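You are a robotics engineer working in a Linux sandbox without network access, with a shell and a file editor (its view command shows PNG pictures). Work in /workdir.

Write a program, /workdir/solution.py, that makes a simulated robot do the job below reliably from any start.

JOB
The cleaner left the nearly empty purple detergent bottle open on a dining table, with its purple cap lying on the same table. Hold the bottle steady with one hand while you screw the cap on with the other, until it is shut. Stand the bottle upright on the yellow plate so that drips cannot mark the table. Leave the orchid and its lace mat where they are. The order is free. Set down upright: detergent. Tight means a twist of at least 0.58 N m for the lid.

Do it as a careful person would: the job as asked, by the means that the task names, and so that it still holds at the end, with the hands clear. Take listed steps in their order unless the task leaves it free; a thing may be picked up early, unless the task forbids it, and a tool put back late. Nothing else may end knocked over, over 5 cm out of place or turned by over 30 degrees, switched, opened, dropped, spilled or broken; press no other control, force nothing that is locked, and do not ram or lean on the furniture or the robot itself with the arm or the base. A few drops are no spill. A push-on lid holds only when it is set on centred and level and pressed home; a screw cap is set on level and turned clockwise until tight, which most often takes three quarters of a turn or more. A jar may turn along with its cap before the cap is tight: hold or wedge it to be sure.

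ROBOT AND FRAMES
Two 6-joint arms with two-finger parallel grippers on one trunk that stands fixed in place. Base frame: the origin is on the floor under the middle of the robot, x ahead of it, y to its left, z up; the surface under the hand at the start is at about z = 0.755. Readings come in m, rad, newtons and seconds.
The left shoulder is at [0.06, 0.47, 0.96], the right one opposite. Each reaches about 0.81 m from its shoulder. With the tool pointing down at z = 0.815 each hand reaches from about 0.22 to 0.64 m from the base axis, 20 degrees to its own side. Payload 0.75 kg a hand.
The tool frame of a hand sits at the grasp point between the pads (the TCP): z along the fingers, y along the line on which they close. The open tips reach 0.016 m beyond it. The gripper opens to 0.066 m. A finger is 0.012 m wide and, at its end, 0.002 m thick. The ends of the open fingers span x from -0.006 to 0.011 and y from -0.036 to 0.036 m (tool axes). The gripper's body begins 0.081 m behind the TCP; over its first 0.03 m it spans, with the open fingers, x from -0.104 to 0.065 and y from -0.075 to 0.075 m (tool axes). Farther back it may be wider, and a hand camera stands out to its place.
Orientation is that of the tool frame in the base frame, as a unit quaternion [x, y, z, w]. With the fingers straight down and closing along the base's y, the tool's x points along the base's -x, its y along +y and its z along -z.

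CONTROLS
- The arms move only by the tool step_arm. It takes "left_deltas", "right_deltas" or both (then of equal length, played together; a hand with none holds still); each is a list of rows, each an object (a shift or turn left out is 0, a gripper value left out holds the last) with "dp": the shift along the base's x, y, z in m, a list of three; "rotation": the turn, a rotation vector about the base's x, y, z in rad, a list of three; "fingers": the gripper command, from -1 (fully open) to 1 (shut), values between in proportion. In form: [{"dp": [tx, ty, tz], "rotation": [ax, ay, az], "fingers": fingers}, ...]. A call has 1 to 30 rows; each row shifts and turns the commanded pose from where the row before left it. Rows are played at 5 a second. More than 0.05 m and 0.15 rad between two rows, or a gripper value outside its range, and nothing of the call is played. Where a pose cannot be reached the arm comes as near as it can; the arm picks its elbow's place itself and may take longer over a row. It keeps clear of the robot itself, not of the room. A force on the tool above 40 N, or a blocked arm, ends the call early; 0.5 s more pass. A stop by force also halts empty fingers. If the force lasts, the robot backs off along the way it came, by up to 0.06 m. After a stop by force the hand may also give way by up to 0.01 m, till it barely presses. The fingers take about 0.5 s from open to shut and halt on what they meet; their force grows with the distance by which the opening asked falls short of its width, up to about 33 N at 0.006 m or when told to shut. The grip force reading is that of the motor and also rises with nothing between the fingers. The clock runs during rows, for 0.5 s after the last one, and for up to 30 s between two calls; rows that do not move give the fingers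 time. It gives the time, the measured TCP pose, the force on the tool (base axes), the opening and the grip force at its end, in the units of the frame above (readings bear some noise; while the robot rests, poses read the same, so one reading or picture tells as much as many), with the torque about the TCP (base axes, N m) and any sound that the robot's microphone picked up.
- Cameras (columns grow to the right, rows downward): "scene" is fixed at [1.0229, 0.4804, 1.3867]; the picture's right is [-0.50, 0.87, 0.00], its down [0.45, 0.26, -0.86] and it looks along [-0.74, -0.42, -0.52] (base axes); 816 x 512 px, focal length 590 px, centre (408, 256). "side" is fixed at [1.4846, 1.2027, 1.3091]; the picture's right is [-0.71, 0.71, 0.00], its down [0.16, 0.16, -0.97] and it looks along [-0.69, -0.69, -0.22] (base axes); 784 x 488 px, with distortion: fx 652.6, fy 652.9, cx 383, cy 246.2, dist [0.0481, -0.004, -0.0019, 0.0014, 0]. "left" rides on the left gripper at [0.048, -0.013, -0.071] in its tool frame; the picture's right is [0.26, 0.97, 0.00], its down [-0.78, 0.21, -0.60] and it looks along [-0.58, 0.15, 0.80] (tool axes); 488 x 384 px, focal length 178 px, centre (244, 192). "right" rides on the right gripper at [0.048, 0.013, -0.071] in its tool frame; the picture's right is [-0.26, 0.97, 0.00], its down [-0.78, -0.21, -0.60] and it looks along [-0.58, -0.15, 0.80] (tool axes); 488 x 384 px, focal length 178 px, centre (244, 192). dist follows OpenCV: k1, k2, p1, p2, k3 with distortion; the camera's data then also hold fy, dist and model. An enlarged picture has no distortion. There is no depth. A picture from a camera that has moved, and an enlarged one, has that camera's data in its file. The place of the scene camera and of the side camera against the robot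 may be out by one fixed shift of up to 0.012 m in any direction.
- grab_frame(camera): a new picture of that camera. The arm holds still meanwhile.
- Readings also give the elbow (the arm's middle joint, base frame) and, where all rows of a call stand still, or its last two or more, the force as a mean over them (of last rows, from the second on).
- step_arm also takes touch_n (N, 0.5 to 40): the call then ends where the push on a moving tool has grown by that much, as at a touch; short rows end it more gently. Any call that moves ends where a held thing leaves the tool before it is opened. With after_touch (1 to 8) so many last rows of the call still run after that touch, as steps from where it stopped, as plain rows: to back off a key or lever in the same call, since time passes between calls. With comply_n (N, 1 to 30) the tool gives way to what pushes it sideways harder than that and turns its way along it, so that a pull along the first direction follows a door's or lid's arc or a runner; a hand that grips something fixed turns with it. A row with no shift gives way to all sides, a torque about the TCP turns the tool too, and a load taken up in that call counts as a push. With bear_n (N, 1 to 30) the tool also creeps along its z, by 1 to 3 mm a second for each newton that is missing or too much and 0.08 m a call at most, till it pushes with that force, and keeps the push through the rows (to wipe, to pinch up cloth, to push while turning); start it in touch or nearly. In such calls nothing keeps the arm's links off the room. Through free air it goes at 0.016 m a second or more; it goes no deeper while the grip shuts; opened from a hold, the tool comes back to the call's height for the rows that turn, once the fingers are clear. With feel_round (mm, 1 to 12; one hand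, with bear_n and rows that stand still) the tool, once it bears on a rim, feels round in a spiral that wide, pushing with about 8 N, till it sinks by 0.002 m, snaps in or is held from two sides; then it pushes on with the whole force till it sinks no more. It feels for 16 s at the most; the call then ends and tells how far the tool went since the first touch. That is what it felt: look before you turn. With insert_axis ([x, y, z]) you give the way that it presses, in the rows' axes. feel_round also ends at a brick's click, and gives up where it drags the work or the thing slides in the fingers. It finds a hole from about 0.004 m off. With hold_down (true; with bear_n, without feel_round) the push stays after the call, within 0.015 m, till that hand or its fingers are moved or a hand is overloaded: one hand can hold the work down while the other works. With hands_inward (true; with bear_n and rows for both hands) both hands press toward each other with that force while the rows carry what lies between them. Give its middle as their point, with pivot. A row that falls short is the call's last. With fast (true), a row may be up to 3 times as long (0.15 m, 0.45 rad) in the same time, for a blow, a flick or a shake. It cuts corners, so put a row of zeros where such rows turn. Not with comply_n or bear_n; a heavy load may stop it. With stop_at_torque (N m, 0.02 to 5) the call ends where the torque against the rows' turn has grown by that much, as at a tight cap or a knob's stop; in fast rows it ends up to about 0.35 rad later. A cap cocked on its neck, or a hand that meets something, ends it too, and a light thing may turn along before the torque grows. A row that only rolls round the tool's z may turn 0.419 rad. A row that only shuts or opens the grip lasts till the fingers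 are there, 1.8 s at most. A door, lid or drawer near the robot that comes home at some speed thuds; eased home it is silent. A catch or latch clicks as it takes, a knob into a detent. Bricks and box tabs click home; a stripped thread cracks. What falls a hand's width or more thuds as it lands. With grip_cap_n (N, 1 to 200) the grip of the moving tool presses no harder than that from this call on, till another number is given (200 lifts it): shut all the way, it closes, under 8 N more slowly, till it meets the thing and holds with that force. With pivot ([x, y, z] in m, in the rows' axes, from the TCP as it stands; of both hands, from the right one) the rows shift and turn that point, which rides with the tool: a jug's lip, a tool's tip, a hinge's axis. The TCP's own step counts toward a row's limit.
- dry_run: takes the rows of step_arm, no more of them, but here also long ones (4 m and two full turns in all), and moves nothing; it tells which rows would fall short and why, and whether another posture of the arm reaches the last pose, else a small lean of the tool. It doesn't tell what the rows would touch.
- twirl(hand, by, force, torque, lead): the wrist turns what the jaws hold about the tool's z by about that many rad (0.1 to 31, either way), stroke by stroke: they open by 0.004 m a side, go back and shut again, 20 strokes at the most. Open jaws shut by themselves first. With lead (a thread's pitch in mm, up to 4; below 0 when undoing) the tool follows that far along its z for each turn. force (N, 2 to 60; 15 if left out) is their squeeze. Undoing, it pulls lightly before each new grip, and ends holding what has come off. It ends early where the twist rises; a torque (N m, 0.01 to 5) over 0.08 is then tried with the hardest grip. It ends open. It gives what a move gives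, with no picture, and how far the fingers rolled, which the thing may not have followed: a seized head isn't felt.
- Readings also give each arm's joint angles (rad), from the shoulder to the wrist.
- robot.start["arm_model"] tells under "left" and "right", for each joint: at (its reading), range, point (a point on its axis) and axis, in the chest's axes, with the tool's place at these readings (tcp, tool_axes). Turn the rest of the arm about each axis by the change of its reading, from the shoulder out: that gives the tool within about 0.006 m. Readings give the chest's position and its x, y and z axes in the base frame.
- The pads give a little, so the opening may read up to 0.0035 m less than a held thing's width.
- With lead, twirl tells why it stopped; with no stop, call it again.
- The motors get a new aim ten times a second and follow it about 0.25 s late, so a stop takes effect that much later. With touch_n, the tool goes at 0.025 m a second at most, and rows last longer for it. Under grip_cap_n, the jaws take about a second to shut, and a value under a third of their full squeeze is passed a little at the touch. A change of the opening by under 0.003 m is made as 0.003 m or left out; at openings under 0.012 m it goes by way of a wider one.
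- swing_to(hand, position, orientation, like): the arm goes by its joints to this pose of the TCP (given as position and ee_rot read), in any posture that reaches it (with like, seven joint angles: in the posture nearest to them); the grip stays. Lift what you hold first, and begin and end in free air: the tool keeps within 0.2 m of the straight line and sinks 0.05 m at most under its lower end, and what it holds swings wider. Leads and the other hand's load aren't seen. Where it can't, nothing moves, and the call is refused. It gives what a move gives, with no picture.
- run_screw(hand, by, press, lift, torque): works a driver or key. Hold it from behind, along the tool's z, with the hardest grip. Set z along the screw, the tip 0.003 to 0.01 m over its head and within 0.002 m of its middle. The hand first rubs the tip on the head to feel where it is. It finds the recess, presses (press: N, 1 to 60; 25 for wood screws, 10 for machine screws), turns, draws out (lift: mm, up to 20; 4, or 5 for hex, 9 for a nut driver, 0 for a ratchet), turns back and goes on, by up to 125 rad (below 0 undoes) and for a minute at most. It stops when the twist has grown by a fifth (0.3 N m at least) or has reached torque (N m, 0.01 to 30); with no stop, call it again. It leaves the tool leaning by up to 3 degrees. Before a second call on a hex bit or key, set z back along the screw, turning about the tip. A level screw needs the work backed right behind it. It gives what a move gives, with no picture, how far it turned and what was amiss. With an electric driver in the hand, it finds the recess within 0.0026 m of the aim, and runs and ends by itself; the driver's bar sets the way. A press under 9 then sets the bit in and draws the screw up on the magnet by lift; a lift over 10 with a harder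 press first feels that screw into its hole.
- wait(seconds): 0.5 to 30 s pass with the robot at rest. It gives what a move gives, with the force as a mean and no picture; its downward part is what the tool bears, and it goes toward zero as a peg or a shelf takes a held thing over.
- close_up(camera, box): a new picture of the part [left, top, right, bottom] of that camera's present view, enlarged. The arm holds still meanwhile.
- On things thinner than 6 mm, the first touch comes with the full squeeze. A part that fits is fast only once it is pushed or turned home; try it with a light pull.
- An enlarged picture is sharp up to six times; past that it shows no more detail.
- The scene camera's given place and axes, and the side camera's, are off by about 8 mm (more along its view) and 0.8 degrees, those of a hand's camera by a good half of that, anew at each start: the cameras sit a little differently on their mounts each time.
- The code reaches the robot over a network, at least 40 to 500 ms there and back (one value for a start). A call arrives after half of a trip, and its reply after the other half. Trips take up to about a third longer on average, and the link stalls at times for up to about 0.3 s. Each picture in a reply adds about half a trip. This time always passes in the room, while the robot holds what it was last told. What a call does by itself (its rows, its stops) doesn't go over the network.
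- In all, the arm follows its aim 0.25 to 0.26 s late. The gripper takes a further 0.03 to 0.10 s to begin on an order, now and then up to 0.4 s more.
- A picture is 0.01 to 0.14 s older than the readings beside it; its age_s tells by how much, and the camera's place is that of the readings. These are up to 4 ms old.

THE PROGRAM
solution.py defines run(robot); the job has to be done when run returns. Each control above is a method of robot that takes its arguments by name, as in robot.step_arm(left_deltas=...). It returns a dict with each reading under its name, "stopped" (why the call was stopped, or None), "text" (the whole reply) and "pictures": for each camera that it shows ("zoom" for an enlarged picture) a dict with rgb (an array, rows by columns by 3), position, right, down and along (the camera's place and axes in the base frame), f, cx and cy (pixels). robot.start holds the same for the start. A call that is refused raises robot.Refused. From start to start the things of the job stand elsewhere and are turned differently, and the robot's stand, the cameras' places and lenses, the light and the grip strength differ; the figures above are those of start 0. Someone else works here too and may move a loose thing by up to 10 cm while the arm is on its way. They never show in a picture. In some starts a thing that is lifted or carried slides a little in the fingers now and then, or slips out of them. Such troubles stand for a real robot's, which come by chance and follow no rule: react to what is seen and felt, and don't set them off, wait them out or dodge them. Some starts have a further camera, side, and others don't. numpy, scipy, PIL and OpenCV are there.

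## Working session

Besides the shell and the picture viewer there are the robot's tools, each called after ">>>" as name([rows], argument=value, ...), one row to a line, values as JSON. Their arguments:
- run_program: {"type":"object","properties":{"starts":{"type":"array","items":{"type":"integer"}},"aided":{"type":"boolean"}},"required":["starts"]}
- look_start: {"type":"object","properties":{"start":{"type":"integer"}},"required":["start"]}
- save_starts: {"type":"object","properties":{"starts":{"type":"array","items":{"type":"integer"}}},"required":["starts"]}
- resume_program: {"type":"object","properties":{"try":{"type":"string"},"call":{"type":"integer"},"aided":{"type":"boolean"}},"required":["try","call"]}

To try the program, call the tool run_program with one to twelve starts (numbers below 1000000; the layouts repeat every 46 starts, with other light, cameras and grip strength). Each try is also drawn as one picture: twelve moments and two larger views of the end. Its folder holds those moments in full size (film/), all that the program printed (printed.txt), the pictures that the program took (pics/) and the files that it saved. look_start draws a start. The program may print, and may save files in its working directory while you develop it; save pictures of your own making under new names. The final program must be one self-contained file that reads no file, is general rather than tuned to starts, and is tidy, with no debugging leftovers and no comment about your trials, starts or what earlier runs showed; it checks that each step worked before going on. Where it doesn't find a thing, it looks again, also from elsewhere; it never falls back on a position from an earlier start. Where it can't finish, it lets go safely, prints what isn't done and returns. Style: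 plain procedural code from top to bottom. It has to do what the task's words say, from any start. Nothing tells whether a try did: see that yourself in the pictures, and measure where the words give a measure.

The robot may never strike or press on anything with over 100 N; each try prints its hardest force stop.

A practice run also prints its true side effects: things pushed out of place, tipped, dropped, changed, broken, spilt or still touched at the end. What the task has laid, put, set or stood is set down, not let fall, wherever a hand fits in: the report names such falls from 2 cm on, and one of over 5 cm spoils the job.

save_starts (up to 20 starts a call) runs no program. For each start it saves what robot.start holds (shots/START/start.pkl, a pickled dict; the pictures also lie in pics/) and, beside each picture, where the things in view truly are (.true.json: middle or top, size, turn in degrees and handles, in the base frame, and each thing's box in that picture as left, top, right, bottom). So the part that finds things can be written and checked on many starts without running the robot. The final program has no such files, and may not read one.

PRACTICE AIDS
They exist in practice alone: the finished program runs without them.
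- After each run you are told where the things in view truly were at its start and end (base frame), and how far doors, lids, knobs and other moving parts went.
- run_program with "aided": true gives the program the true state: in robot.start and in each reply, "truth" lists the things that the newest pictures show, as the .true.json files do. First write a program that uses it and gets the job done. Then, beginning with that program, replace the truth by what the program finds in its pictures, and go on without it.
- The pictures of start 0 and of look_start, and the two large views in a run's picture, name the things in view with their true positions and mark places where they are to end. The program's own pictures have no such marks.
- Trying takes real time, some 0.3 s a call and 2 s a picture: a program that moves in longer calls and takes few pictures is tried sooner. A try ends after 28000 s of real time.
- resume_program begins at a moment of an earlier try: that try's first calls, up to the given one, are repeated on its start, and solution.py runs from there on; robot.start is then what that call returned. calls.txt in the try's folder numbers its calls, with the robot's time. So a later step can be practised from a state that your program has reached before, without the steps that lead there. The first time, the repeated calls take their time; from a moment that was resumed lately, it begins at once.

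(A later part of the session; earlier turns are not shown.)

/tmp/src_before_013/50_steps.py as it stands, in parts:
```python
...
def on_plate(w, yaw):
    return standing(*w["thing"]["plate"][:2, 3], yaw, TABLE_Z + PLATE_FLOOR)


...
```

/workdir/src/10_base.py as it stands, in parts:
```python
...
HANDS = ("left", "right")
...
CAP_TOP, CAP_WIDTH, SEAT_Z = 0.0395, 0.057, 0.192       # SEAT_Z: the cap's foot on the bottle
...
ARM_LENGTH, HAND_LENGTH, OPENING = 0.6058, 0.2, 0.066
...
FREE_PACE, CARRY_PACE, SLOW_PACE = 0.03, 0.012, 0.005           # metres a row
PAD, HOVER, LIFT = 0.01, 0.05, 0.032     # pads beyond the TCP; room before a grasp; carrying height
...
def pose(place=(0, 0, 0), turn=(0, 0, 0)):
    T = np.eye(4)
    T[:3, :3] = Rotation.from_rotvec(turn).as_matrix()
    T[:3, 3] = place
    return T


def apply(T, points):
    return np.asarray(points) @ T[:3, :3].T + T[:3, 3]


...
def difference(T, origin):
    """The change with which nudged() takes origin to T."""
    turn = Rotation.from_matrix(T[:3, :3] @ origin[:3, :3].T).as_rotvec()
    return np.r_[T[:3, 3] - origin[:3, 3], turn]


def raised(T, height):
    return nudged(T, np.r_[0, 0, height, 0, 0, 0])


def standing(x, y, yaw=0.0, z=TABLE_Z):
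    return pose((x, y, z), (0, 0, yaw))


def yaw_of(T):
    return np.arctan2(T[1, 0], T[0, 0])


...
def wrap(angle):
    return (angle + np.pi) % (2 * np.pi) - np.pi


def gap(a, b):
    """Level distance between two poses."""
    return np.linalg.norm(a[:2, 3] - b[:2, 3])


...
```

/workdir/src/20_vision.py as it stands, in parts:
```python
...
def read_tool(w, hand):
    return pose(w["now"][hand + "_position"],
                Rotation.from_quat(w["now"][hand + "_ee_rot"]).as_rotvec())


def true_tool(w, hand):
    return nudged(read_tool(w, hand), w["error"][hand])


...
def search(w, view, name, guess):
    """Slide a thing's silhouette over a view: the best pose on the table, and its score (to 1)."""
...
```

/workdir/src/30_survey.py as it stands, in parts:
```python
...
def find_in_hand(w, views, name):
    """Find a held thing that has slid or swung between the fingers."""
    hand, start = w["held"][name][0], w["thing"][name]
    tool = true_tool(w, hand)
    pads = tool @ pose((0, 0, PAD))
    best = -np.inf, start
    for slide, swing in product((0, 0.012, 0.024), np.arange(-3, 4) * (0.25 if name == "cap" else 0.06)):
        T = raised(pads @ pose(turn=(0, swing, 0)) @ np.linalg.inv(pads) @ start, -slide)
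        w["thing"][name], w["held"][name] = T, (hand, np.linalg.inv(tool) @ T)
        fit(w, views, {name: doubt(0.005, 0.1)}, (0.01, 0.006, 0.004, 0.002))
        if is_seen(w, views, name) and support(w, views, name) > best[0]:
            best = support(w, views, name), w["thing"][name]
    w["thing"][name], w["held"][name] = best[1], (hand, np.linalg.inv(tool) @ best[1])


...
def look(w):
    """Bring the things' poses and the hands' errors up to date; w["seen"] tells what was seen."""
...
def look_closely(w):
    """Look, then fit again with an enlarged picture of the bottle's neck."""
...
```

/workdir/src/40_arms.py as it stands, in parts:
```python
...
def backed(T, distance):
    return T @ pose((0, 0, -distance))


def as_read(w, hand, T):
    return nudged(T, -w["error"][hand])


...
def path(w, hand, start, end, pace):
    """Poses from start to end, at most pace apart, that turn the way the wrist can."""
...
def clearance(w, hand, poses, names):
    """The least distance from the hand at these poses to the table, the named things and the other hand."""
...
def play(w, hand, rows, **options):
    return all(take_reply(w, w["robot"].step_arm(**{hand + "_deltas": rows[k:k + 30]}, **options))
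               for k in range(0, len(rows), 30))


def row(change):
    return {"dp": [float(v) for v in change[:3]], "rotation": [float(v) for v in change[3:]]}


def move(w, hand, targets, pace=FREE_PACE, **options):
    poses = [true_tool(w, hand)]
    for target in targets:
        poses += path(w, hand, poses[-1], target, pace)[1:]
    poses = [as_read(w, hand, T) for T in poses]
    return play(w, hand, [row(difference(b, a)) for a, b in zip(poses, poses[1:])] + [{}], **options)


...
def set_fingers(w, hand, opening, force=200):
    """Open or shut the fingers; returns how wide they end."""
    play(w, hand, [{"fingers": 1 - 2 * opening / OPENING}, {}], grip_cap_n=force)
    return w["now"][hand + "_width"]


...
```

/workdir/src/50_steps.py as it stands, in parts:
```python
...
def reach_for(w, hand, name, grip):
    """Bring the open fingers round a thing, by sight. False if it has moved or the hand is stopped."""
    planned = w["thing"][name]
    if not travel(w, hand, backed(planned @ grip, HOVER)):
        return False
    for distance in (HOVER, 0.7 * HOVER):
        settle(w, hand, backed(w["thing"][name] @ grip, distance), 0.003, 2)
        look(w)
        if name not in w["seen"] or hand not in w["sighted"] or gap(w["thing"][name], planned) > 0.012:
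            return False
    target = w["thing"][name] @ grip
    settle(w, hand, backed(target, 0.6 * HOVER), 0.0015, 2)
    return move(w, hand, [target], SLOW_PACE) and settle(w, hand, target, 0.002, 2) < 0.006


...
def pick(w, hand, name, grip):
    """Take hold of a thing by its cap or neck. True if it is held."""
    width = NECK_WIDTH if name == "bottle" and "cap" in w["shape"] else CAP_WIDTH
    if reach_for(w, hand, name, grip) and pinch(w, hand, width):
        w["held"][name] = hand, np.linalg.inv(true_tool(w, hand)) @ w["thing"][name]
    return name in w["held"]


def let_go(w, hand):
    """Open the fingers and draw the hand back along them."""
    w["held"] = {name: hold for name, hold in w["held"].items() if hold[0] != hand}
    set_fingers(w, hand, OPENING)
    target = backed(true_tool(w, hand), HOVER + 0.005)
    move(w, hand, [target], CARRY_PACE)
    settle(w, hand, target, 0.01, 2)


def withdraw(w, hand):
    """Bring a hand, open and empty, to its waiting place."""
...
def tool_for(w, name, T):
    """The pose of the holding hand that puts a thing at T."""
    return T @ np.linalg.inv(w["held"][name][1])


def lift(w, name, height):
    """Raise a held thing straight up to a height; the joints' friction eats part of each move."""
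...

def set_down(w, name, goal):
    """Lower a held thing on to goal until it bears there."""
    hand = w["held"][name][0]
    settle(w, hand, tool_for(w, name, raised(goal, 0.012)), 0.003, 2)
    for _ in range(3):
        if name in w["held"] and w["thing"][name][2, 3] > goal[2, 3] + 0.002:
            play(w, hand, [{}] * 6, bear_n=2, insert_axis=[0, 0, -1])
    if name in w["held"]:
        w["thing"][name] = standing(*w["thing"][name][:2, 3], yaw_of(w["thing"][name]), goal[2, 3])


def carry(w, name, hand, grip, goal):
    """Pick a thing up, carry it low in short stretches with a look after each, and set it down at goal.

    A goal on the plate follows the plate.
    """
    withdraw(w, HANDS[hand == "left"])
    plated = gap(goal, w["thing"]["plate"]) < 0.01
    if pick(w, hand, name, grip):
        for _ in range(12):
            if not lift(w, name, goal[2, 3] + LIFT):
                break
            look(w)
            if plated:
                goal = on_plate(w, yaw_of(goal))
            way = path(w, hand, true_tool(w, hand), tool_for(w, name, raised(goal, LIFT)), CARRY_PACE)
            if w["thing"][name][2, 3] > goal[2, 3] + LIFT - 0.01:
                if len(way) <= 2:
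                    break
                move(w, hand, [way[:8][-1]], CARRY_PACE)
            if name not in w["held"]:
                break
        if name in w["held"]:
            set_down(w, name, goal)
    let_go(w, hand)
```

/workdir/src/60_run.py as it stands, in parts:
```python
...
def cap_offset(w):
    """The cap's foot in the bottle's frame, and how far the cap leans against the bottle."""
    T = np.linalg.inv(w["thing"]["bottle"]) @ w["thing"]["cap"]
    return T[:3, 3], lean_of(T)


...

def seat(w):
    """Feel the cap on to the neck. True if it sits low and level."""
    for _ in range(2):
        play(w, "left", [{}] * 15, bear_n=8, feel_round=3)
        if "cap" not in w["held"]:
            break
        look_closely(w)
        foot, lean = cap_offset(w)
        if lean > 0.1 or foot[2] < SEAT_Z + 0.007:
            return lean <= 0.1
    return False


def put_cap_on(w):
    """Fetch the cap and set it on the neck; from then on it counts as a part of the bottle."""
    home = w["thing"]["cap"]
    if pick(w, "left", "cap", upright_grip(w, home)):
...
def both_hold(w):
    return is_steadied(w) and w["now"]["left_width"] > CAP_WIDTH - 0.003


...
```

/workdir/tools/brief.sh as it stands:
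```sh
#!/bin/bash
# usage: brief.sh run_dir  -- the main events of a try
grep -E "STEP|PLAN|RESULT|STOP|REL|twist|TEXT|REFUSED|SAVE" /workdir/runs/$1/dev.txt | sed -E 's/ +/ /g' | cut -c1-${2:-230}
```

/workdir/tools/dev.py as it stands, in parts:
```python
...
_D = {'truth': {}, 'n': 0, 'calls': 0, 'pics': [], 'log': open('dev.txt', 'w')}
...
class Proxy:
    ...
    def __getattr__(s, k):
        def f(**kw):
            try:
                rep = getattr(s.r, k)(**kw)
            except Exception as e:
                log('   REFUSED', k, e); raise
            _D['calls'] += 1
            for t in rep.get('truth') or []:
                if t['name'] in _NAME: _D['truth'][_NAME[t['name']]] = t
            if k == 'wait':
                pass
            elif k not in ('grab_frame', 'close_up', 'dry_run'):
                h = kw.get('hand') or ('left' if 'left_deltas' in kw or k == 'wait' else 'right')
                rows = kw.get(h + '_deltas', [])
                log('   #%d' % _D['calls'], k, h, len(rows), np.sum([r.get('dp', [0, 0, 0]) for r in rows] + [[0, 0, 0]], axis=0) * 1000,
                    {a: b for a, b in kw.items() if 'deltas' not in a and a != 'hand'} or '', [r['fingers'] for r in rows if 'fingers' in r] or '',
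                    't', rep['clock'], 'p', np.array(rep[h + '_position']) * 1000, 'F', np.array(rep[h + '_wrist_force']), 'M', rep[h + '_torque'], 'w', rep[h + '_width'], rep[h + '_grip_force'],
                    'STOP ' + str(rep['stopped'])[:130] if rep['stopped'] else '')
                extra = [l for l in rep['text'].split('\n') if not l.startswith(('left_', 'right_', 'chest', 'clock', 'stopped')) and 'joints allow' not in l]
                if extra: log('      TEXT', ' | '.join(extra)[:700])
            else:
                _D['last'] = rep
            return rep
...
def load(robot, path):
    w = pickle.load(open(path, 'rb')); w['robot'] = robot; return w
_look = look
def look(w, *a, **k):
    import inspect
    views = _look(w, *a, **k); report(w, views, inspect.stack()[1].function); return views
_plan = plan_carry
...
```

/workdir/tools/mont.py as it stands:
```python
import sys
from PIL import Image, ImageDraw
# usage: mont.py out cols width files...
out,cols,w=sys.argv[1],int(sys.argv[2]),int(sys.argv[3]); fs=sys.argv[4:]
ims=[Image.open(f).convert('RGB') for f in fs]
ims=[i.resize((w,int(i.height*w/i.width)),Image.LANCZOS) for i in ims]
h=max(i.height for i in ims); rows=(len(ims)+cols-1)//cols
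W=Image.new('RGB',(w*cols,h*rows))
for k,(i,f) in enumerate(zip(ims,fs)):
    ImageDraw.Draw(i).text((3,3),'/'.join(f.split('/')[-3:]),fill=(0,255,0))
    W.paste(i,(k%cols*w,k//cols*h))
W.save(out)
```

View /workdir/runs/014_start0/look21.jpg

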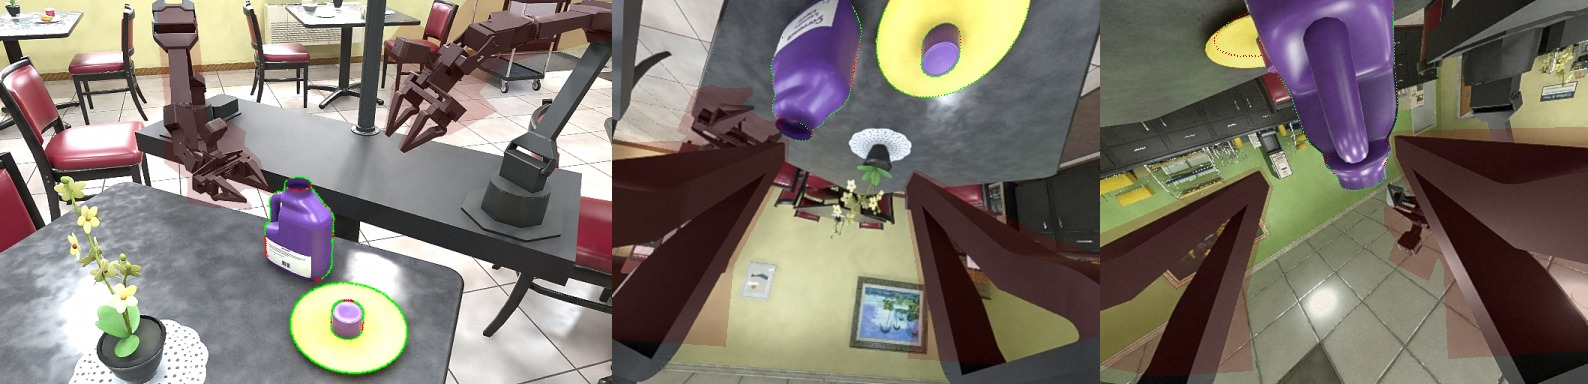

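```bash
cd /workdir && cat > tools/sub.py <<'EOF'
def sub(path, a, b):
    s=open(path).read(); assert s.count(a)==1, (path,a,s.count(a))
    open(path,'w').write(s.replace(a,b))
def subf(path, name, new):
    import re
    s=open(path).read()
    m=re.search(r'^def %s\(.*?(?=^\n\n(?:def |# ---|[A-Z_]+ = )|\Z)'%name, s, re.S|re.M); assert m,(path,name)
    open(path,'w').write(s[:m.start()]+new.strip('\n')+'\n'+s[m.end():])
B,V,S,A,C,R,D=['/workdir/'+p for p in ('src/10_base.py','src/20_vision.py','src/30_survey.py','src/40_arms.py','src/50_steps.py','src/60_run.py','tools/dev.py')]
EOF
python3 - <<'EOF'
exec(open('/workdir/tools/sub.py').read())
sub(R,'w["now"]["left_width"] > CAP_WIDTH - 0.003','abs(w["now"]["left_width"] - CAP_WIDTH) < 0.0035')
subf(A,'settle','''
def settle(w, hand, target, tolerance, tries=2):
    """Make up for the joints' friction with a few small moves. Returns the distance that is left.

    The shoulder sticks most, so height counts a third.
    """
    for attempt in range(tries + 1):
        miss = difference(as_read(w, hand, target), read_tool(w, hand))
        left = max(np.linalg.norm(miss[:2]), abs(miss[2]) / 3, 0.04 * np.linalg.norm(miss[3:]))
        miss[2] *= abs(miss[2]) > 3 * tolerance
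        count = int(np.linalg.norm(miss * (1, 1, 1, 0.1, 0.1, 0.1)) / SLOW_PACE) + 1
        if left < tolerance or attempt == tries or not play(w, hand, [row(0.75 * miss / count)] * count + [{}]):
            return left
''')
sub(C,'distance), 0.003, 2)','distance), 0.003)')
sub(C,'''    settle(w, hand, backed(target, 0.6 * HOVER), 0.0015, 2)
    return move(w, hand, [target], SLOW_PACE) and settle(w, hand, target, 0.002, 2) < 0.006''','''    settle(w, hand, backed(target, 0.6 * HOVER), 0.0015)
    return move(w, hand, [target], SLOW_PACE) and settle(w, hand, target, 0.002) < 0.004''')
subf(C,'let_go','''
def let_go(w, hand):
    """Open the fingers and draw the hand back along them until it is clear of the things."""
    w["held"] = {name: hold for name, hold in w["held"].items() if hold[0] != hand}
    set_fingers(w, hand, OPENING)
    target = backed(true_tool(w, hand), HOVER + 0.005)
    for _ in range(3):
        if clearance(w, hand, [true_tool(w, hand)], w["thing"]) < 0.015:
            move(w, hand, [target], CARRY_PACE)
''')
subf(C,'set_down','''
def set_down(w, name, goal):
    """Lower a held thing on to goal until it bears there."""
    hand = w["held"][name][0]
    settle(w, hand, tool_for(w, name, raised(goal, 0.012)), 0.002)
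    for _ in range(4):
        if name in w["held"] and w["thing"][name][2, 3] > goal[2, 3] + 0.001:
            play(w, hand, [{}] * 8, bear_n=2, insert_axis=[0, 0, -1])
    if name in w["held"]:
        w["thing"][name] = standing(*w["thing"][name][:2, 3], yaw_of(w["thing"][name]), goal[2, 3])
''')
subf(C,'carry','''
def carry(w, name, hand, grip, goal):
    """Pick a thing up, carry it low in short stretches with a look after each, and set it down at goal.

    A goal on the plate follows the plate.
    """
    withdraw(w, HANDS[hand == "left"])
    plated = gap(goal, w["thing"]["plate"]) < 0.01
    height = goal[2, 3] + LIFT
    if pick(w, hand, name, grip):
        for _ in range(14):
            if not lift(w, name, height):
                break
            look(w)
            T = w["thing"][name]
            goal = on_plate(w, yaw_of(goal)) if plated else goal
            if gap(T, goal) < 0.012 and abs(wrap(yaw_of(T) - yaw_of(goal))) < 0.15:
                break
            if T[2, 3] > height - 0.01:
                ends = [tool_for(w, name, standing(*P[:2, 3], yaw_of(P), height)) for P in (T, goal)]
                move(w, hand, [path(w, hand, *ends, 0.01)[:10][-1]], CARRY_PACE)
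        if name in w["held"]:
            set_down(w, name, goal)
    let_go(w, hand)
''')
sub(C,'''    hand, start = w["held"][name][0], w["thing"][name]
    for _ in range(4):
        if name in w["held"] and w["thing"][name][2, 3] < height - 0.005:
            move(w, hand, [tool_for(w, name, raised(start, height - start[2, 3]))], CARRY_PACE)
''','''    start = w["thing"].get(name)
    for _ in range(4):
        if name in w["held"] and w["thing"][name][2, 3] < height - 0.007:
            move(w, w["held"][name][0], [tool_for(w, name, raised(start, height - start[2, 3]))], CARRY_PACE)
''')
subf(R,'seat','''
def seat(w):
    """Press the cap down the neck, feeling round where it catches. True if it sits low and level."""
    for _ in range(4):
        before = cap_offset(w)[0][2]
        play(w, "left", [{}] * 15, bear_n=5)
        if "cap" in w["held"] and cap_offset(w)[0][2] > max(before - 0.012, SEAT_Z + 0.007):
            play(w, "left", [{}] * 15, bear_n=8, feel_round=3)
        if "cap" not in w["held"]:
            break
        look_closely(w)
        foot, lean = cap_offset(w)
        if lean > 0.1 or foot[2] < SEAT_Z + 0.005:
            return lean <= 0.1
    return False
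''')
sub(D,'''    views = _look(w, *a, **k); report''','''    import copy
    before = copy.deepcopy({k: v for k, v in w.items() if k not in ('robot', 'now')}); before['now'] = {k: v for k, v in w['now'].items() if k != 'pictures'}
    _D['pics'] = []
    views = _look(w, *a, **k)
    _D.setdefault('hist', []).append((before['now'], dict(w['error']), set(w['sighted']), list(w['held']))); pickle.dump(_D['hist'], open('hist.pkl', 'wb'))
    if w['seen'] != set(w['shape']) or len(w['sighted']) < 3: pickle.dump((before, _D['pics'], dict(_D['truth'])), open('bad%02d.pkl' % (_D['n'] + 1), 'wb'))
    report''')
sub(D,"_D['last'] = rep","_D['pics'].append(rep['pictures'])")
EOF
tools/build.sh tools/dev.py
```

```text
1293 solution.py
```

>>> run_program(starts=[0,2,9], aided=true)

```text
start 0: the program ran to its end; ended at 325 s after 283 calls; force stops 0; side effects: none; picture: runs/015_start0/film.png
truly, at the start (base frame, m): laundry detergent middle [0.461, -0.048, 0.869], turned 32.0 degrees; waffle plate middle [0.481, 0.269, 0.762], turned -135.0 degrees; lid middle [0.516, 0.092, 0.775], turned -135.0 degrees
truly, at the end (base frame, m): laundry detergent middle [0.482, 0.268, 0.873], turned -118.0 degrees; waffle plate middle [0.479, 0.27, 0.762], turned -135.0 degrees; lid middle [0.482, 0.268, 0.97], turned -77.0 degrees
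The cap is tight.
The bottle stands on the plate.

start 2: the program ran to its end; ended at 308 s after 310 calls; force stops 0; side effects: none; picture: runs/015_start2/film.png
truly, at the start (base frame, m): laundry detergent middle [0.493, -0.039, 0.869], turned 162.0 degrees; waffle plate middle [0.516, 0.304, 0.762], turned -135.0 degrees; lid middle [0.552, 0.127, 0.775], turned -135.0 degrees
truly, at the end (base frame, m): laundry detergent middle [0.517, 0.306, 0.873], turned -119.0 degrees; waffle plate middle [0.515, 0.305, 0.762], turned -135.0 degrees; lid middle [0.517, 0.306, 0.97], turned -90.0 degrees
The cap is tight.
The bottle stands on the plate.

start 9: the program ran to its end; ended at 308 s after 283 calls; force stops 0; side effects: none; picture: runs/015_start9/film.png
truly, at the start (base frame, m): laundry detergent middle [0.387, -0.018, 0.869], turned -178.0 degrees; waffle plate middle [0.481, 0.339, 0.762], turned -135.0 degrees; lid middle [0.516, 0.163, 0.775], turned -135.0 degrees
truly, at the end (base frame, m): laundry detergent middle [0.485, 0.339, 0.873], turned -120.0 degrees; waffle plate middle [0.479, 0.34, 0.762], turned -135.0 degrees; lid middle [0.485, 0.339, 0.97], turned -98.0 degrees
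The cap is tight.
The bottle stands on the plate.
```

```bash
cd /workdir && for s in 0 2 9; do echo "=== $s"; tools/brief.sh 015_start$s 170 | grep -v SAVE | head -70; done
```

```text
=== 0
STEP stage_cap
PLAN cap left tilt 10 heading -24 goal [482.8 269.7 759. ] 15 0.1s
 RESULT reach_for True
 RESULT pinch True
STEP bring_bottle
PLAN bottle left tilt 40 heading -22 goal [372.8 100. 755. ] -95 0.1s
 RESULT reach_for True
 RESULT pinch True
STEP hold_bottle
 RESULT reach_for True
 RESULT pinch True
STEP put_cap_on
 RESULT reach_for True
 RESULT pinch True
 REL cap on neck [14.7 -1.8 57.4] lean [-0.2 1.8] cap in hand [-0.5 -1.1 31.4] [0.6 0.5] tool lean [-0.2 1.1]
 REL cap on neck [7.1 0.3 6. ] lean [ 1. -1.4] cap in hand [-0.3 -0.6 31.7] [0.5 0.4] tool lean [ 0.9 -1.9]
 REL cap on neck [-0. 0.2 4.1] lean [-0.1 -0.1] cap in hand [-0.4 -0.8 31.9] [0.2 0.4] tool lean [-0.5 -0.4]
 RESULT line_up True
 REL cap on neck [ 0.1 -0.1 -35.2] lean [ 0. -0.4] cap in hand [-1.1 -0.8 32.4] [-1. 0.5] tool lean [-1.1 0.1]
 RESULT seat True
STEP screw_cap
 twist 0.11 j7 -1.80 right [0.3558, 0.0337, 0.8572] 0.0232 cap 104.0 bottle -94.0 0
STEP screw_cap
 RESULT reach_for True
 RESULT pinch True
 #184 step_arm left 29 [0. 0. 0.] {'stop_at_torque': 0.3, 'bear_n': 4} t 212.5 p [375.3 97.7 978.2] F [ 2.7 -4.8 2.1] M [0.41, -0.15, -0.65] w 0.0557 33.0 STOP stopped in
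 twist 0.22 j7 0.09 right [0.3557, 0.0343, 0.8576] 0.0232 cap -45.0 bottle -93.0 0
 twist 0.54 j7 0.05 right [0.354, 0.0354, 0.8582] 0.0232 cap -47.0 bottle -94.0 1
 twist 0.63 j7 -0.01 right [0.3531, 0.0364, 0.8586] 0.0232 cap -50.0 bottle -96.0 1
 twist 0.51 j7 -0.07 right [0.3518, 0.037, 0.859] 0.0232 cap -53.0 bottle -99.0 1
 twist 0.58 j7 -0.13 right [0.3505, 0.0375, 0.8589] 0.0232 cap -56.0 bottle -102.0 1
 twist 0.61 j7 -0.19 right [0.349, 0.0383, 0.8595] 0.0232 cap -60.0 bottle -105.0 1
 twist 0.70 j7 -0.24 right [0.3478, 0.0388, 0.8593] 0.0232 cap -63.0 bottle -107.0 2
 twist 0.74 j7 -0.30 right [0.3469, 0.0394, 0.8595] 0.0232 cap -66.0 bottle -109.0 2
 twist 0.73 j7 -0.37 right [0.3453, 0.0403, 0.8598] 0.0232 cap -70.0 bottle -112.0 2
 twist 0.88 j7 -0.41 right [0.3442, 0.041, 0.8601] 0.0232 cap -72.0 bottle -113.0 2
 twist 0.12 j7 -0.40 right [0.3441, 0.0407, 0.8599] 0.0232 cap -72.0 bottle -113.0 2
 RESULT tighten True
STEP stand_on_plate
PLAN bottle left tilt 0 heading -49 goal [481.3 270.8 759. ] -120 0.2s
 RESULT reach_for True
 RESULT pinch True
=== 2
STEP stage_cap
PLAN cap left tilt 10 heading -35 goal [516.1 302.3 759. ] 0 0.1s
 RESULT reach_for True
 RESULT pinch True
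STEP bring_bottle
PLAN bottle left tilt 40 heading -50 goal [406.1 130. 755. ] -95 0.1s
 RESULT reach_for True
 RESULT pinch True
STEP hold_bottle
 RESULT reach_for True
 RESULT pinch True
STEP put_cap_on
 RESULT reach_for True
 RESULT pinch True
 REL cap on neck [10.8 2.7 55.5] lean [-0.5 2.3] cap in hand [ 0.6 -0. 30. ] [ 0.3 -0.4] tool lean [-0. 2.5]
 REL cap on neck [14. -2.1 14.8] lean [ 1.7 -2.2] cap in hand [ 0.6 -0.7 30.1] [-0.4 -0.4] tool lean [ 1.7 -1.4]
 REL cap on neck [ 2.2 -0.8 11.3] lean [0.3 0.7] cap in hand [ 0.3 -0.9 29.9] [-0.3 0.2] tool lean [0. 1.]
 REL cap on neck [ 1.5 -0.2 8.7] lean [0.2 0.3] cap in hand [ 0.3 -0.5 30. ] [-0.2 0.4] tool lean [-0.3 0.3]
 REL cap on neck [ 0.7 -0.4 4.2] lean [-0.4 0. ] cap in hand [ 0. -0.8 30. ] [-0.2 0.2] tool lean [-0.6 0.2]
 RESULT line_up True
 REL cap on neck [ 0.2 -0.6 -32.8] lean [-0.5 0.1] cap in hand [ 0.3 -0.5 30.5] [-0.8 0.1] tool lean [-1.1 0.8]
 RESULT seat True
STEP screw_cap
 twist 0.11 j7 -1.81 right [0.4104, 0.0652, 0.8723] 0.0231 cap 98.0 bottle -88.0 0
STEP screw_cap
 RESULT reach_for True
 RESULT pinch True
 #189 step_arm left 29 [0. 0. 0.] {'stop_at_torque': 0.3, 'bear_n': 4} t 191.2 p [408.2 131.8 979.6] F [11.4 -9.9 6.9] M [0.58, 0.2, -0.67] w 0.0568 33.4 STOP stopped in 
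 twist 0.14 j7 0.05 right [0.4093, 0.066, 0.8728] 0.0231 cap -53.0 bottle -87.0 0
 twist 0.61 j7 0.01 right [0.4078, 0.067, 0.8729] 0.0231 cap -55.0 bottle -89.0 1
 twist 0.58 j7 -0.05 right [0.4056, 0.0684, 0.8732] 0.0231 cap -58.0 bottle -92.0 1
 twist 0.70 j7 -0.10 right [0.4048, 0.0692, 0.8733] 0.0231 cap -61.0 bottle -94.0 1
 twist 0.71 j7 -0.15 right [0.403, 0.0701, 0.8736] 0.0231 cap -64.0 bottle -96.0 1
 twist 0.68 j7 -0.23 right [0.4016, 0.071, 0.8739] 0.0231 cap -68.0 bottle -99.0 1
 twist 0.69 j7 -0.28 right [0.3995, 0.0724, 0.8745] 0.0228 cap -71.0 bottle -101.0 1
 twist 0.72 j7 -0.33 right [0.3978, 0.0732, 0.8747] 0.0228 cap -74.0 bottle -104.0 1
 twist 0.78 j7 -0.39 right [0.396, 0.0744, 0.8748] 0.0224 cap -77.0 bottle -107.0 1
 twist 0.75 j7 -0.46 right [0.3937, 0.0758, 0.8755] 0.0224 cap -80.0 bottle -109.0 2
 twist 0.73 j7 -0.52 right [0.3924, 0.0764, 0.8756] 0.0221 cap -83.0 bottle -112.0 2
 twist 0.76 j7 -0.58 right [0.3912, 0.0768, 0.8758] 0.0218 cap -85.0 bottle -114.0 2
 twist 0.81 j7 -0.64 right [0.3905, 0.0774, 0.8757] 0.0215 cap -87.0 bottle -116.0 2
 twist 0.65 j7 -0.70 right [0.3906, 0.0772, 0.8758] 0.0215 cap -88.0 bottle -117.0 3
 twist 0.73 j7 -0.76 right [0.3906, 0.0771, 0.8757] 0.0211 cap -89.0 bottle -118.0 3
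 twist 0.88 j7 -0.81 right [0.3895, 0.0777, 0.8756] 0.0211 cap -91.0 bottle -120.0 3
 twist 0.10 j7 -0.81 right [0.3899, 0.0774, 0.8756] 0.0208 cap -91.0 bottle -119.0 3
 RESULT tighten True
STEP stand_on_plate
PLAN bottle left tilt 0 heading -43 goal [515. 304. 759.] -120 0.2s
 RESULT reach_for True
 RESULT pinch True
=== 9
STEP stage_cap
PLAN cap left tilt 0 heading -34 goal [486.1 338.4 759. ] -15 0.2s
 RESULT reach_for True
 RESULT pinch True
STEP bring_bottle
PLAN bottle left tilt 20 heading -56 goal [376.1 130. 755. ] -95 0.2s
 RESULT reach_for True
 RESULT pinch True
STEP hold_bottle
 RESULT reach_for True
 RESULT pinch True
STEP put_cap_on
 RESULT reach_for True
 RESULT pinch True
 REL cap on neck [11.3 -4.2 58. ] lean [1.5 3.3] cap in hand [-2.6 0. 29.8] [0.2 1.8] tool lean [0.2 2. ]
 REL cap on neck [ 5.2 -0.9 9.7] lean [ 0.8 -1.9] cap in hand [-2. 0. 29.4] [-0.8 1.1] tool lean [-0.6 -2. ]
 REL cap on neck [ 1. -0.4 7.3] lean [ 0. -0.3] cap in hand [-1.7 -0.7 29.1] [-1.2 1.4] tool lean [-1.9 -0.4]
 REL cap on neck [-0.3 -0.2 5. ] lean [ 0.5 -0.1] cap in hand [-1.6 -0.5 28.9] [-1.6 1.8] tool lean [-1.9 -0.1]
 RESULT line_up True
 REL cap on neck [ -0.7 -0.4 -33.8] lean [0.6 0.5] cap in hand [-1.7 -0.7 29.3] [-2.1 1.7] tool lean [-2.1 0.9]
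 RESULT seat True
STEP screw_cap
 twist 0.11 j7 -1.81 right [0.3605, 0.0727, 0.874] 0.0231 cap 83.0 bottle -93.0 1
STEP screw_cap
 RESULT reach_for True
 RESULT pinch True
 #185 step_arm left 29 [0. 0. 0.] {'stop_at_torque': 0.3, 'bear_n': 4} t 205.5 p [379.7 135.8 981. ] F [-0.2 0.3 -0.2] M [0.09, 0.02, -0.21] w 0.0557 33.2 STOP stopped in
 twist 0.48 j7 0.15 right [0.3608, 0.0726, 0.8741] 0.0231 cap -62.0 bottle -94.0 0
 twist 0.43 j7 0.09 right [0.3596, 0.0732, 0.8741] 0.0231 cap -66.0 bottle -96.0 0
 twist 0.47 j7 0.03 right [0.3583, 0.0737, 0.8747] 0.0231 cap -69.0 bottle -98.0 1
 twist 0.51 j7 -0.02 right [0.3565, 0.0749, 0.8745] 0.0231 cap -72.0 bottle -100.0 1
 twist 0.68 j7 -0.08 right [0.3556, 0.0755, 0.8746] 0.0231 cap -75.0 bottle -102.0 1
 twist 0.71 j7 -0.13 right [0.3536, 0.0766, 0.8746] 0.0231 cap -78.0 bottle -104.0 1
 twist 0.79 j7 -0.19 right [0.3517, 0.0776, 0.875] 0.0231 cap -82.0 bottle -106.0 1
 twist 0.81 j7 -0.25 right [0.3506, 0.0782, 0.8754] 0.0231 cap -85.0 bottle -108.0 1
 twist 0.81 j7 -0.31 right [0.3492, 0.079, 0.8757] 0.0231 cap -88.0 bottle -110.0 1
 twist 0.86 j7 -0.37 right [0.3478, 0.0799, 0.8763] 0.0231 cap -91.0 bottle -112.0 2
 twist 0.03 j7 -0.37 right [0.348, 0.0797, 0.8764] 0.0231 cap -91.0 bottle -112.0 2
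 RESULT tighten True
STEP stand_on_plate
PLAN bottle left tilt 0 heading -47 goal [484.9 338.4 759. ] -120 0.3s
 RESULT reach_for True
 RESULT pinch True
```

View /workdir/runs/015_start2/film.png

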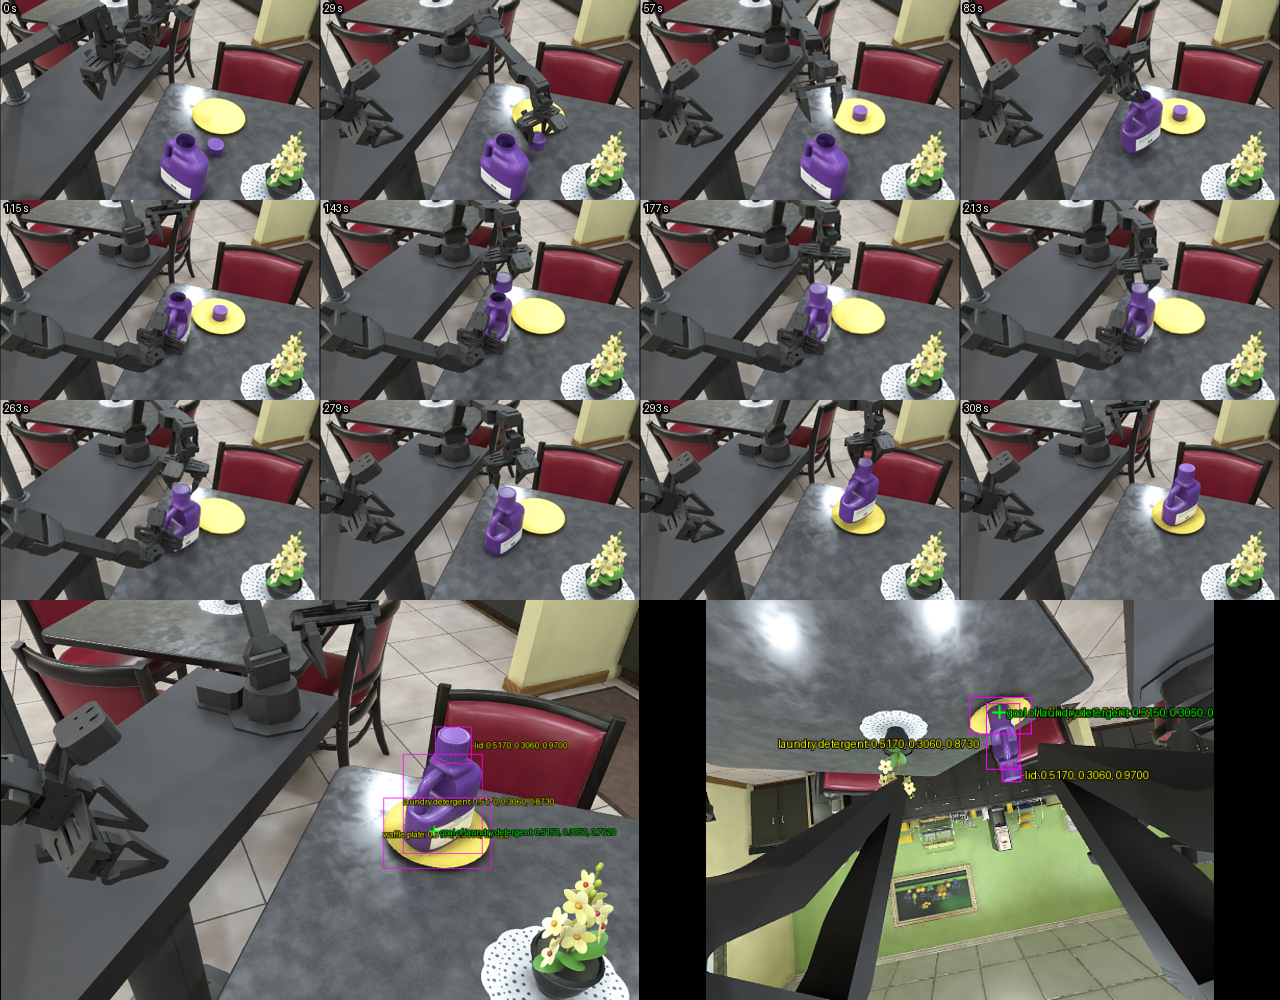

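```bash
cd /workdir && ls runs/015_start*/bad* 2>/dev/null | tr '\n' ' '; cat > /tmp/j.py <<'EOF'
exec(open('/workdir/tools/lib.py').read())
for s in (0,2,9):
    st=pickle.load(open(f'/workdir/shots/{s}/start.pkl','rb')); hist=pickle.load(open(f'/workdir/runs/015_start{s}/hist.pkl','rb'))
    for h in HANDS:
        m=st['arm_model'][h]; Js=[];Es=[]; last=None
        for now,err,sighted,held in hist:
            q=np.array(now[h+'_joint angles'])
            if h not in sighted or (last is not None and abs(q-last).max()<.01): continue
            last=q; T=pose(st['chest position']); J=[]; ax=[]
            for j in range(7):
                p=apply(T,m['point'][j]); a=T[:3,:3]@m['axis'][j]; ax.append((p,a))
                T=T@pose(m['point'][j])@pose(turn=np.array(m['axis'][j])*(q[j]-m['at'][j]))@pose(-np.array(m['point'][j]))
            tcp=np.array(now[h+'_position'])
            J=np.array([np.r_[np.cross(a,tcp-p),a] for p,a in ax]).T
            Js.append(np.c_[J[:,[0,1,3,4,5,6]],np.eye(6)[:,:3]]); Es.append(err[h])
        W=np.array([1,1,1,.1,.1,.1]); A_=np.vstack([j*W[:,None] for j in Js]); b=np.concatenate([e*W for e in Es])
        x=np.linalg.solve(A_.T@A_+1e-4*np.eye(9),A_.T@b); res=np.array([e-j@x for j,e in zip(Js,Es)]); E=np.array(Es)
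        sc=np.r_[[1000]*3,[57.3]*3]
        print(s,h,len(Es),'dq',np.degrees(x[:6]),'shift',x[6:]*1000,'| spread',E.std(0)*sc,'res',res.std(0)*sc,'max',abs(res).max(0)*sc)
        if h=='right': print(E[[0,1,-3,-1]]*sc)
EOF
python3 /tmp/j.py
```

```text
runs/015_start0/bad35.pkl runs/015_start0/bad36.pkl runs/015_start0/bad37.pkl runs/015_start0/bad38.pkl runs/015_start0/bad39.pkl runs/015_start0/bad40.pkl runs/015_start0/bad41.pkl runs/015_start0/bad42.pkl runs/015_start0/bad43.pkl runs/015_start0/bad44.pkl runs/015_start2/bad15.pkl runs/015_start2/bad35.pkl runs/015_start2/bad36.pkl runs/015_start2/bad37.pkl runs/015_start9/bad36.pkl 0 left 35 dq [-0.1 -0.5  0.3  2.  -0.3 -0.7] shift [ 3.8  7.5 -1.8] | spread [3.5 1.7 1.7 0.4 0.5 1.4] res [3.  1.5 0.7 0.4 0.4 1.2] max [9.8 4.9 1.9 1.2 1.1 3.9]
0 right 5 dq [-1.1  0.6 -0.9  2.4  3.6  2.5] shift [ 3.8 -0.5  2.5] | spread [6.3 1.8 8.5 2.2 0.8 0.3] res [0.6 1.5 1.  0.4 0.2 0.1] max [0.9 2.7 1.5 1.  0.5 0.3]
[[ 0.4 -2.2 -2.2  0.6  5.3 -2.5]
 [ 1.  -1.  -1.7  0.5  5.1 -2.4]
 [13.7 -2.7 14.3  5.5  3.6 -1.8]
 [13.4  1.8 16.3  4.9  3.6 -2. ]]
2 left 36 dq [-0.5 -0.7  0.4  3.2 -1.4  1.2] shift [-1.3  5.6 -1.6] | spread [1.4 1.8 2.5 0.4 0.8 0.7] res [0.8 1.2 0.9 0.3 0.3 0.5] max [1.9 4.1 2.1 0.9 0.8 1.1]
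2 right 6 dq [-0.5  0.5  0.8 -0.2  0.2 -4.2] shift [-4.4  5.8  7.2] | spread [3.6 2.8 1.7 0.9 0.9 0.6] res [3.7 1.7 1.7 0.2 0.2 0.8] max [6.9 3.2 3.3 0.7 0.4 1.5]
[[ -0.1   2.8  -0.6  -2.7  -1.6   2.4]
 [  1.5   2.6  -2.2  -2.6  -1.8   2.6]
 [ -4.1  -1.2  -2.   -0.7  -3.6   1.7]
 [-10.    5.7  -5.9  -2.1  -1.4   0.9]]
9 left 36 dq [-1.  -0.3 -0.4  3.  -1.6 -0.8] shift [-2.9  1.6 -2.9] | spread [2.6 1.3 1.9 0.2 0.8 0.7] res [1.5 0.7 1.  0.3 0.4 0.6] max [7.7 2.  2.2 1.1 1.  2.6]
9 right 7 dq [ 0.4 -1.6  1.2  2.3 -2.7  0.4] shift [ 7.6 -5.9 -4.5] | spread [4.7 4.  4.6 2.8 0.3 1.7] res [1.8 3.4 4.5 0.7 0.4 0.9] max [3.5 7.8 6.2 1.4 0.6 1.8]
[[ 0.8  1.   8.9  3.3  0.2 -1.4]
 [ 1.1  0.9  9.5  3.3  0.2 -1.3]
 [11.7 -6.8 -0.8 -1.3  0.5 -3.5]
 [ 6.  -3.1 -1.8  4.2 -0.2 -0.4]]
```

```bash
cd /workdir && cat > tools/bad.sh <<'EOF'
#!/bin/bash
# usage: bad.sh run_dir -- the looks in which something was not seen
cd /workdir/runs/$1; for f in bad*.pkl; do [ -f $f ] || continue; n=${f#bad}; n=${n%.pkl}; n=$((10#$n)); grep -A${2:-0} "^LOOK $n " dev.txt | sed -E "s/ +/ /g; s/'//g; s/array//g" | cut -c1-250; done
EOF
chmod +x tools/bad.sh; tools/bad.sh 015_start0 2 | head -14;  tools/bad.sh 015_start2 2; tools/bad.sh 015_start9 2; python3 tools/mont.py /tmp/m.jpg 1 1500 runs/015_start0/look35.jpg runs/015_start0/look38.jpg runs/015_start2/look15.jpg runs/015_start2/look35.jpg
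```

```text
LOOK 35 find_things seen [bottle, plate] sighted [] held [] (s, [181:0.04, 289:0.92]) (l, [312:0.36, 168:0.96]) (r, [85:1.00, 78:0.00])
 err (l, ([-10.3, 4.6, -0.8, 0.2, 1.8, -5.1])) (r, ([15.1, 2.4, 14.1, 6.4, 3.7, 14.7]))
 bottle [375.8 100.6 755.1] yaw -96 lean 0.1 | true [391. 93. 870.] off [-15.4 7.8 -0.9] yaw -113.0 tilt 2 [0.754, 0.986]
LOOK 36 stand_on_plate seen [bottle, plate] sighted [left] held [] (s, [287:0.91, 189:0.07]) (l, [174:0.97, 302:0.91]) (r, [50:0.00, 146:0.00])
 err (l, ([-9.9, 7.7, 1.1, -0.5, 1.7, -4.8])) (r, ([15.1, 2.4, 14.1, 6.4, 3.7, 14.7]))
 plate [481.3 270.8 755. ] yaw -1 lean 0.2 | true [479. 270. 762.] off [2.3 0.8 0. ] yaw -135.0 tilt 0 [0.755, 0.77]
LOOK 37 reach_for seen [bottle, plate] sighted [left] held [] (s, [279:0.91, 181:0.08]) (l, [209:0.98, 324:0.85]) (r, [50:0.00, 143:0.00])
 err (l, ([-10.8, 8.7, 1.9, -1.1, 1.4, -4.5])) (r, ([15.1, 2.4, 14.1, 6.4, 3.7, 14.7]))
 plate [481.4 270.9 755.1] yaw -1 lean 0.2 | true [479. 270. 762.] off [2.4 0.9 0.1] yaw -135.0 tilt 0 [0.755, 0.77]
LOOK 38 reach_for seen [bottle, plate] sighted [left] held [] (s, [285:0.90, 176:0.10]) (l, [208:0.98, 376:0.84]) (r, [52:0.00, 149:0.00])
 err (l, ([-9.6, 7.5, 1.9, -1.2, 1.3, -3.8])) (r, ([15.1, 2.4, 14.1, 6.4, 3.7, 14.7]))
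 plate [481.5 270.9 755.2] yaw -1 lean 0.2 | true [479. 270. 762.] off [2.4 0.9 0.2] yaw -135.0 tilt 0 [0.755, 0.77]
LOOK 39 carry seen [bottle, plate] sighted [left, scene] held [bottle] (s, [282:0.92, 161:0.57]) (l, [184:0.97, 329:0.88]) (r, [48:0.00, 136:0.00])
 err (l, ([-3.4, 2.4, -0.5, -0.6, 1.5, -2.3])) (r, ([15.1, 2.4, 14.1, 6.4, 3.7, 14.7]))
LOOK 15 carry seen [bottle, cap, plate] sighted [right, scene] held [bottle] (s, [134:0.51, 82:0.99, 201:1.00]) (l, [230:0.58, 0:0.00, 0:0.00]) (r, [89:0.73, 0:0.00, 35:0.69])
 err (l, ([-4.5, 3.2, -6.7, -3.5, 0.8, 2.3])) (r, ([-2.9, -0.3, -8.1, -1.4, -0.9, 1.5]))
 bottle [414.7 123.6 787.9] yaw -98 lean 1.1 | true [413. 123. 904.] off [-0.6 0.2 -2.2] yaw -91.0 tilt 0 [0.79, 1.018]
LOOK 35 find_things seen [bottle, plate] sighted [left, scene] held [] (s, [123:0.64, 221:0.99]) (l, [347:0.93, 0:0.00]) (r, [146:0.38, 62:0.58])
 err (l, ([-5.2, -0.8, -0.1, -3. , 0.8, 2.4])) (r, ([-4.1, 5.7, 1.6, -0.3, -1.5, -0.1]))
 bottle [403.9 130.6 754.6] yaw -87 lean 0.2 | true [406. 129. 869.] off [-2.1 1.9 -0.4] yaw -88.0 tilt 0 [0.755, 0.983]
LOOK 36 reach_for seen [bottle, plate] sighted [left, scene] held [] (s, [156:0.62, 219:0.99]) (l, [327:0.94, 139:1.00]) (r, [153:0.33, 76:0.53])
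 err (l, ([-5.2, 1.2, 1.2, -3.9, 0.9, 1.4])) (r, ([-3.4, -2. , 5.5, -0.1, -0.6, 0.9]))
 bottle [403.8 131. 754.8] yaw -87 lean 0.2 | true [406. 129. 869.] off [-2.1 2.4 -0.2] yaw -88.0 tilt 0 [0.755, 0.983]
LOOK 37 reach_for seen [bottle, plate] sighted [left, scene] held [] (s, [164:0.60, 220:1.00]) (l, [359:0.98, 137:1.00]) (r, [127:0.34, 76:0.49])
 err (l, ([-5.1, 1.3, 0.9, -4. , 0.9, 1.6])) (r, ([-2.5, -2.2, 6.4, 0.2, -0. , 0.7]))
 bottle [403.9 131. 754.9] yaw -87 lean 0.2 | true [406. 129. 869.] off [-2.1 2.5 -0.1] yaw -87.0 tilt 0 [0.755, 0.983]
LOOK 36 find_things seen [bottle, plate] sighted [right, scene] held [] (s, [174:0.10, 309:1.00]) (l, [315:0.34, 168:0.96]) (r, [141:0.67, 0:0.00])
 err (l, ([-8.8, -8.3, -6.6, -1.6, 1.1, -2.9])) (r, ([ 7.6, -7.1, -4. , 1.1, -2. , -3.5]))
 bottle [379.9 128.2 755.6] yaw -94 lean 0.2 | true [389. 125. 870.] off [-9.4 3. -0.4] yaw -113.0 tilt 1 [0.754, 0.985]
```

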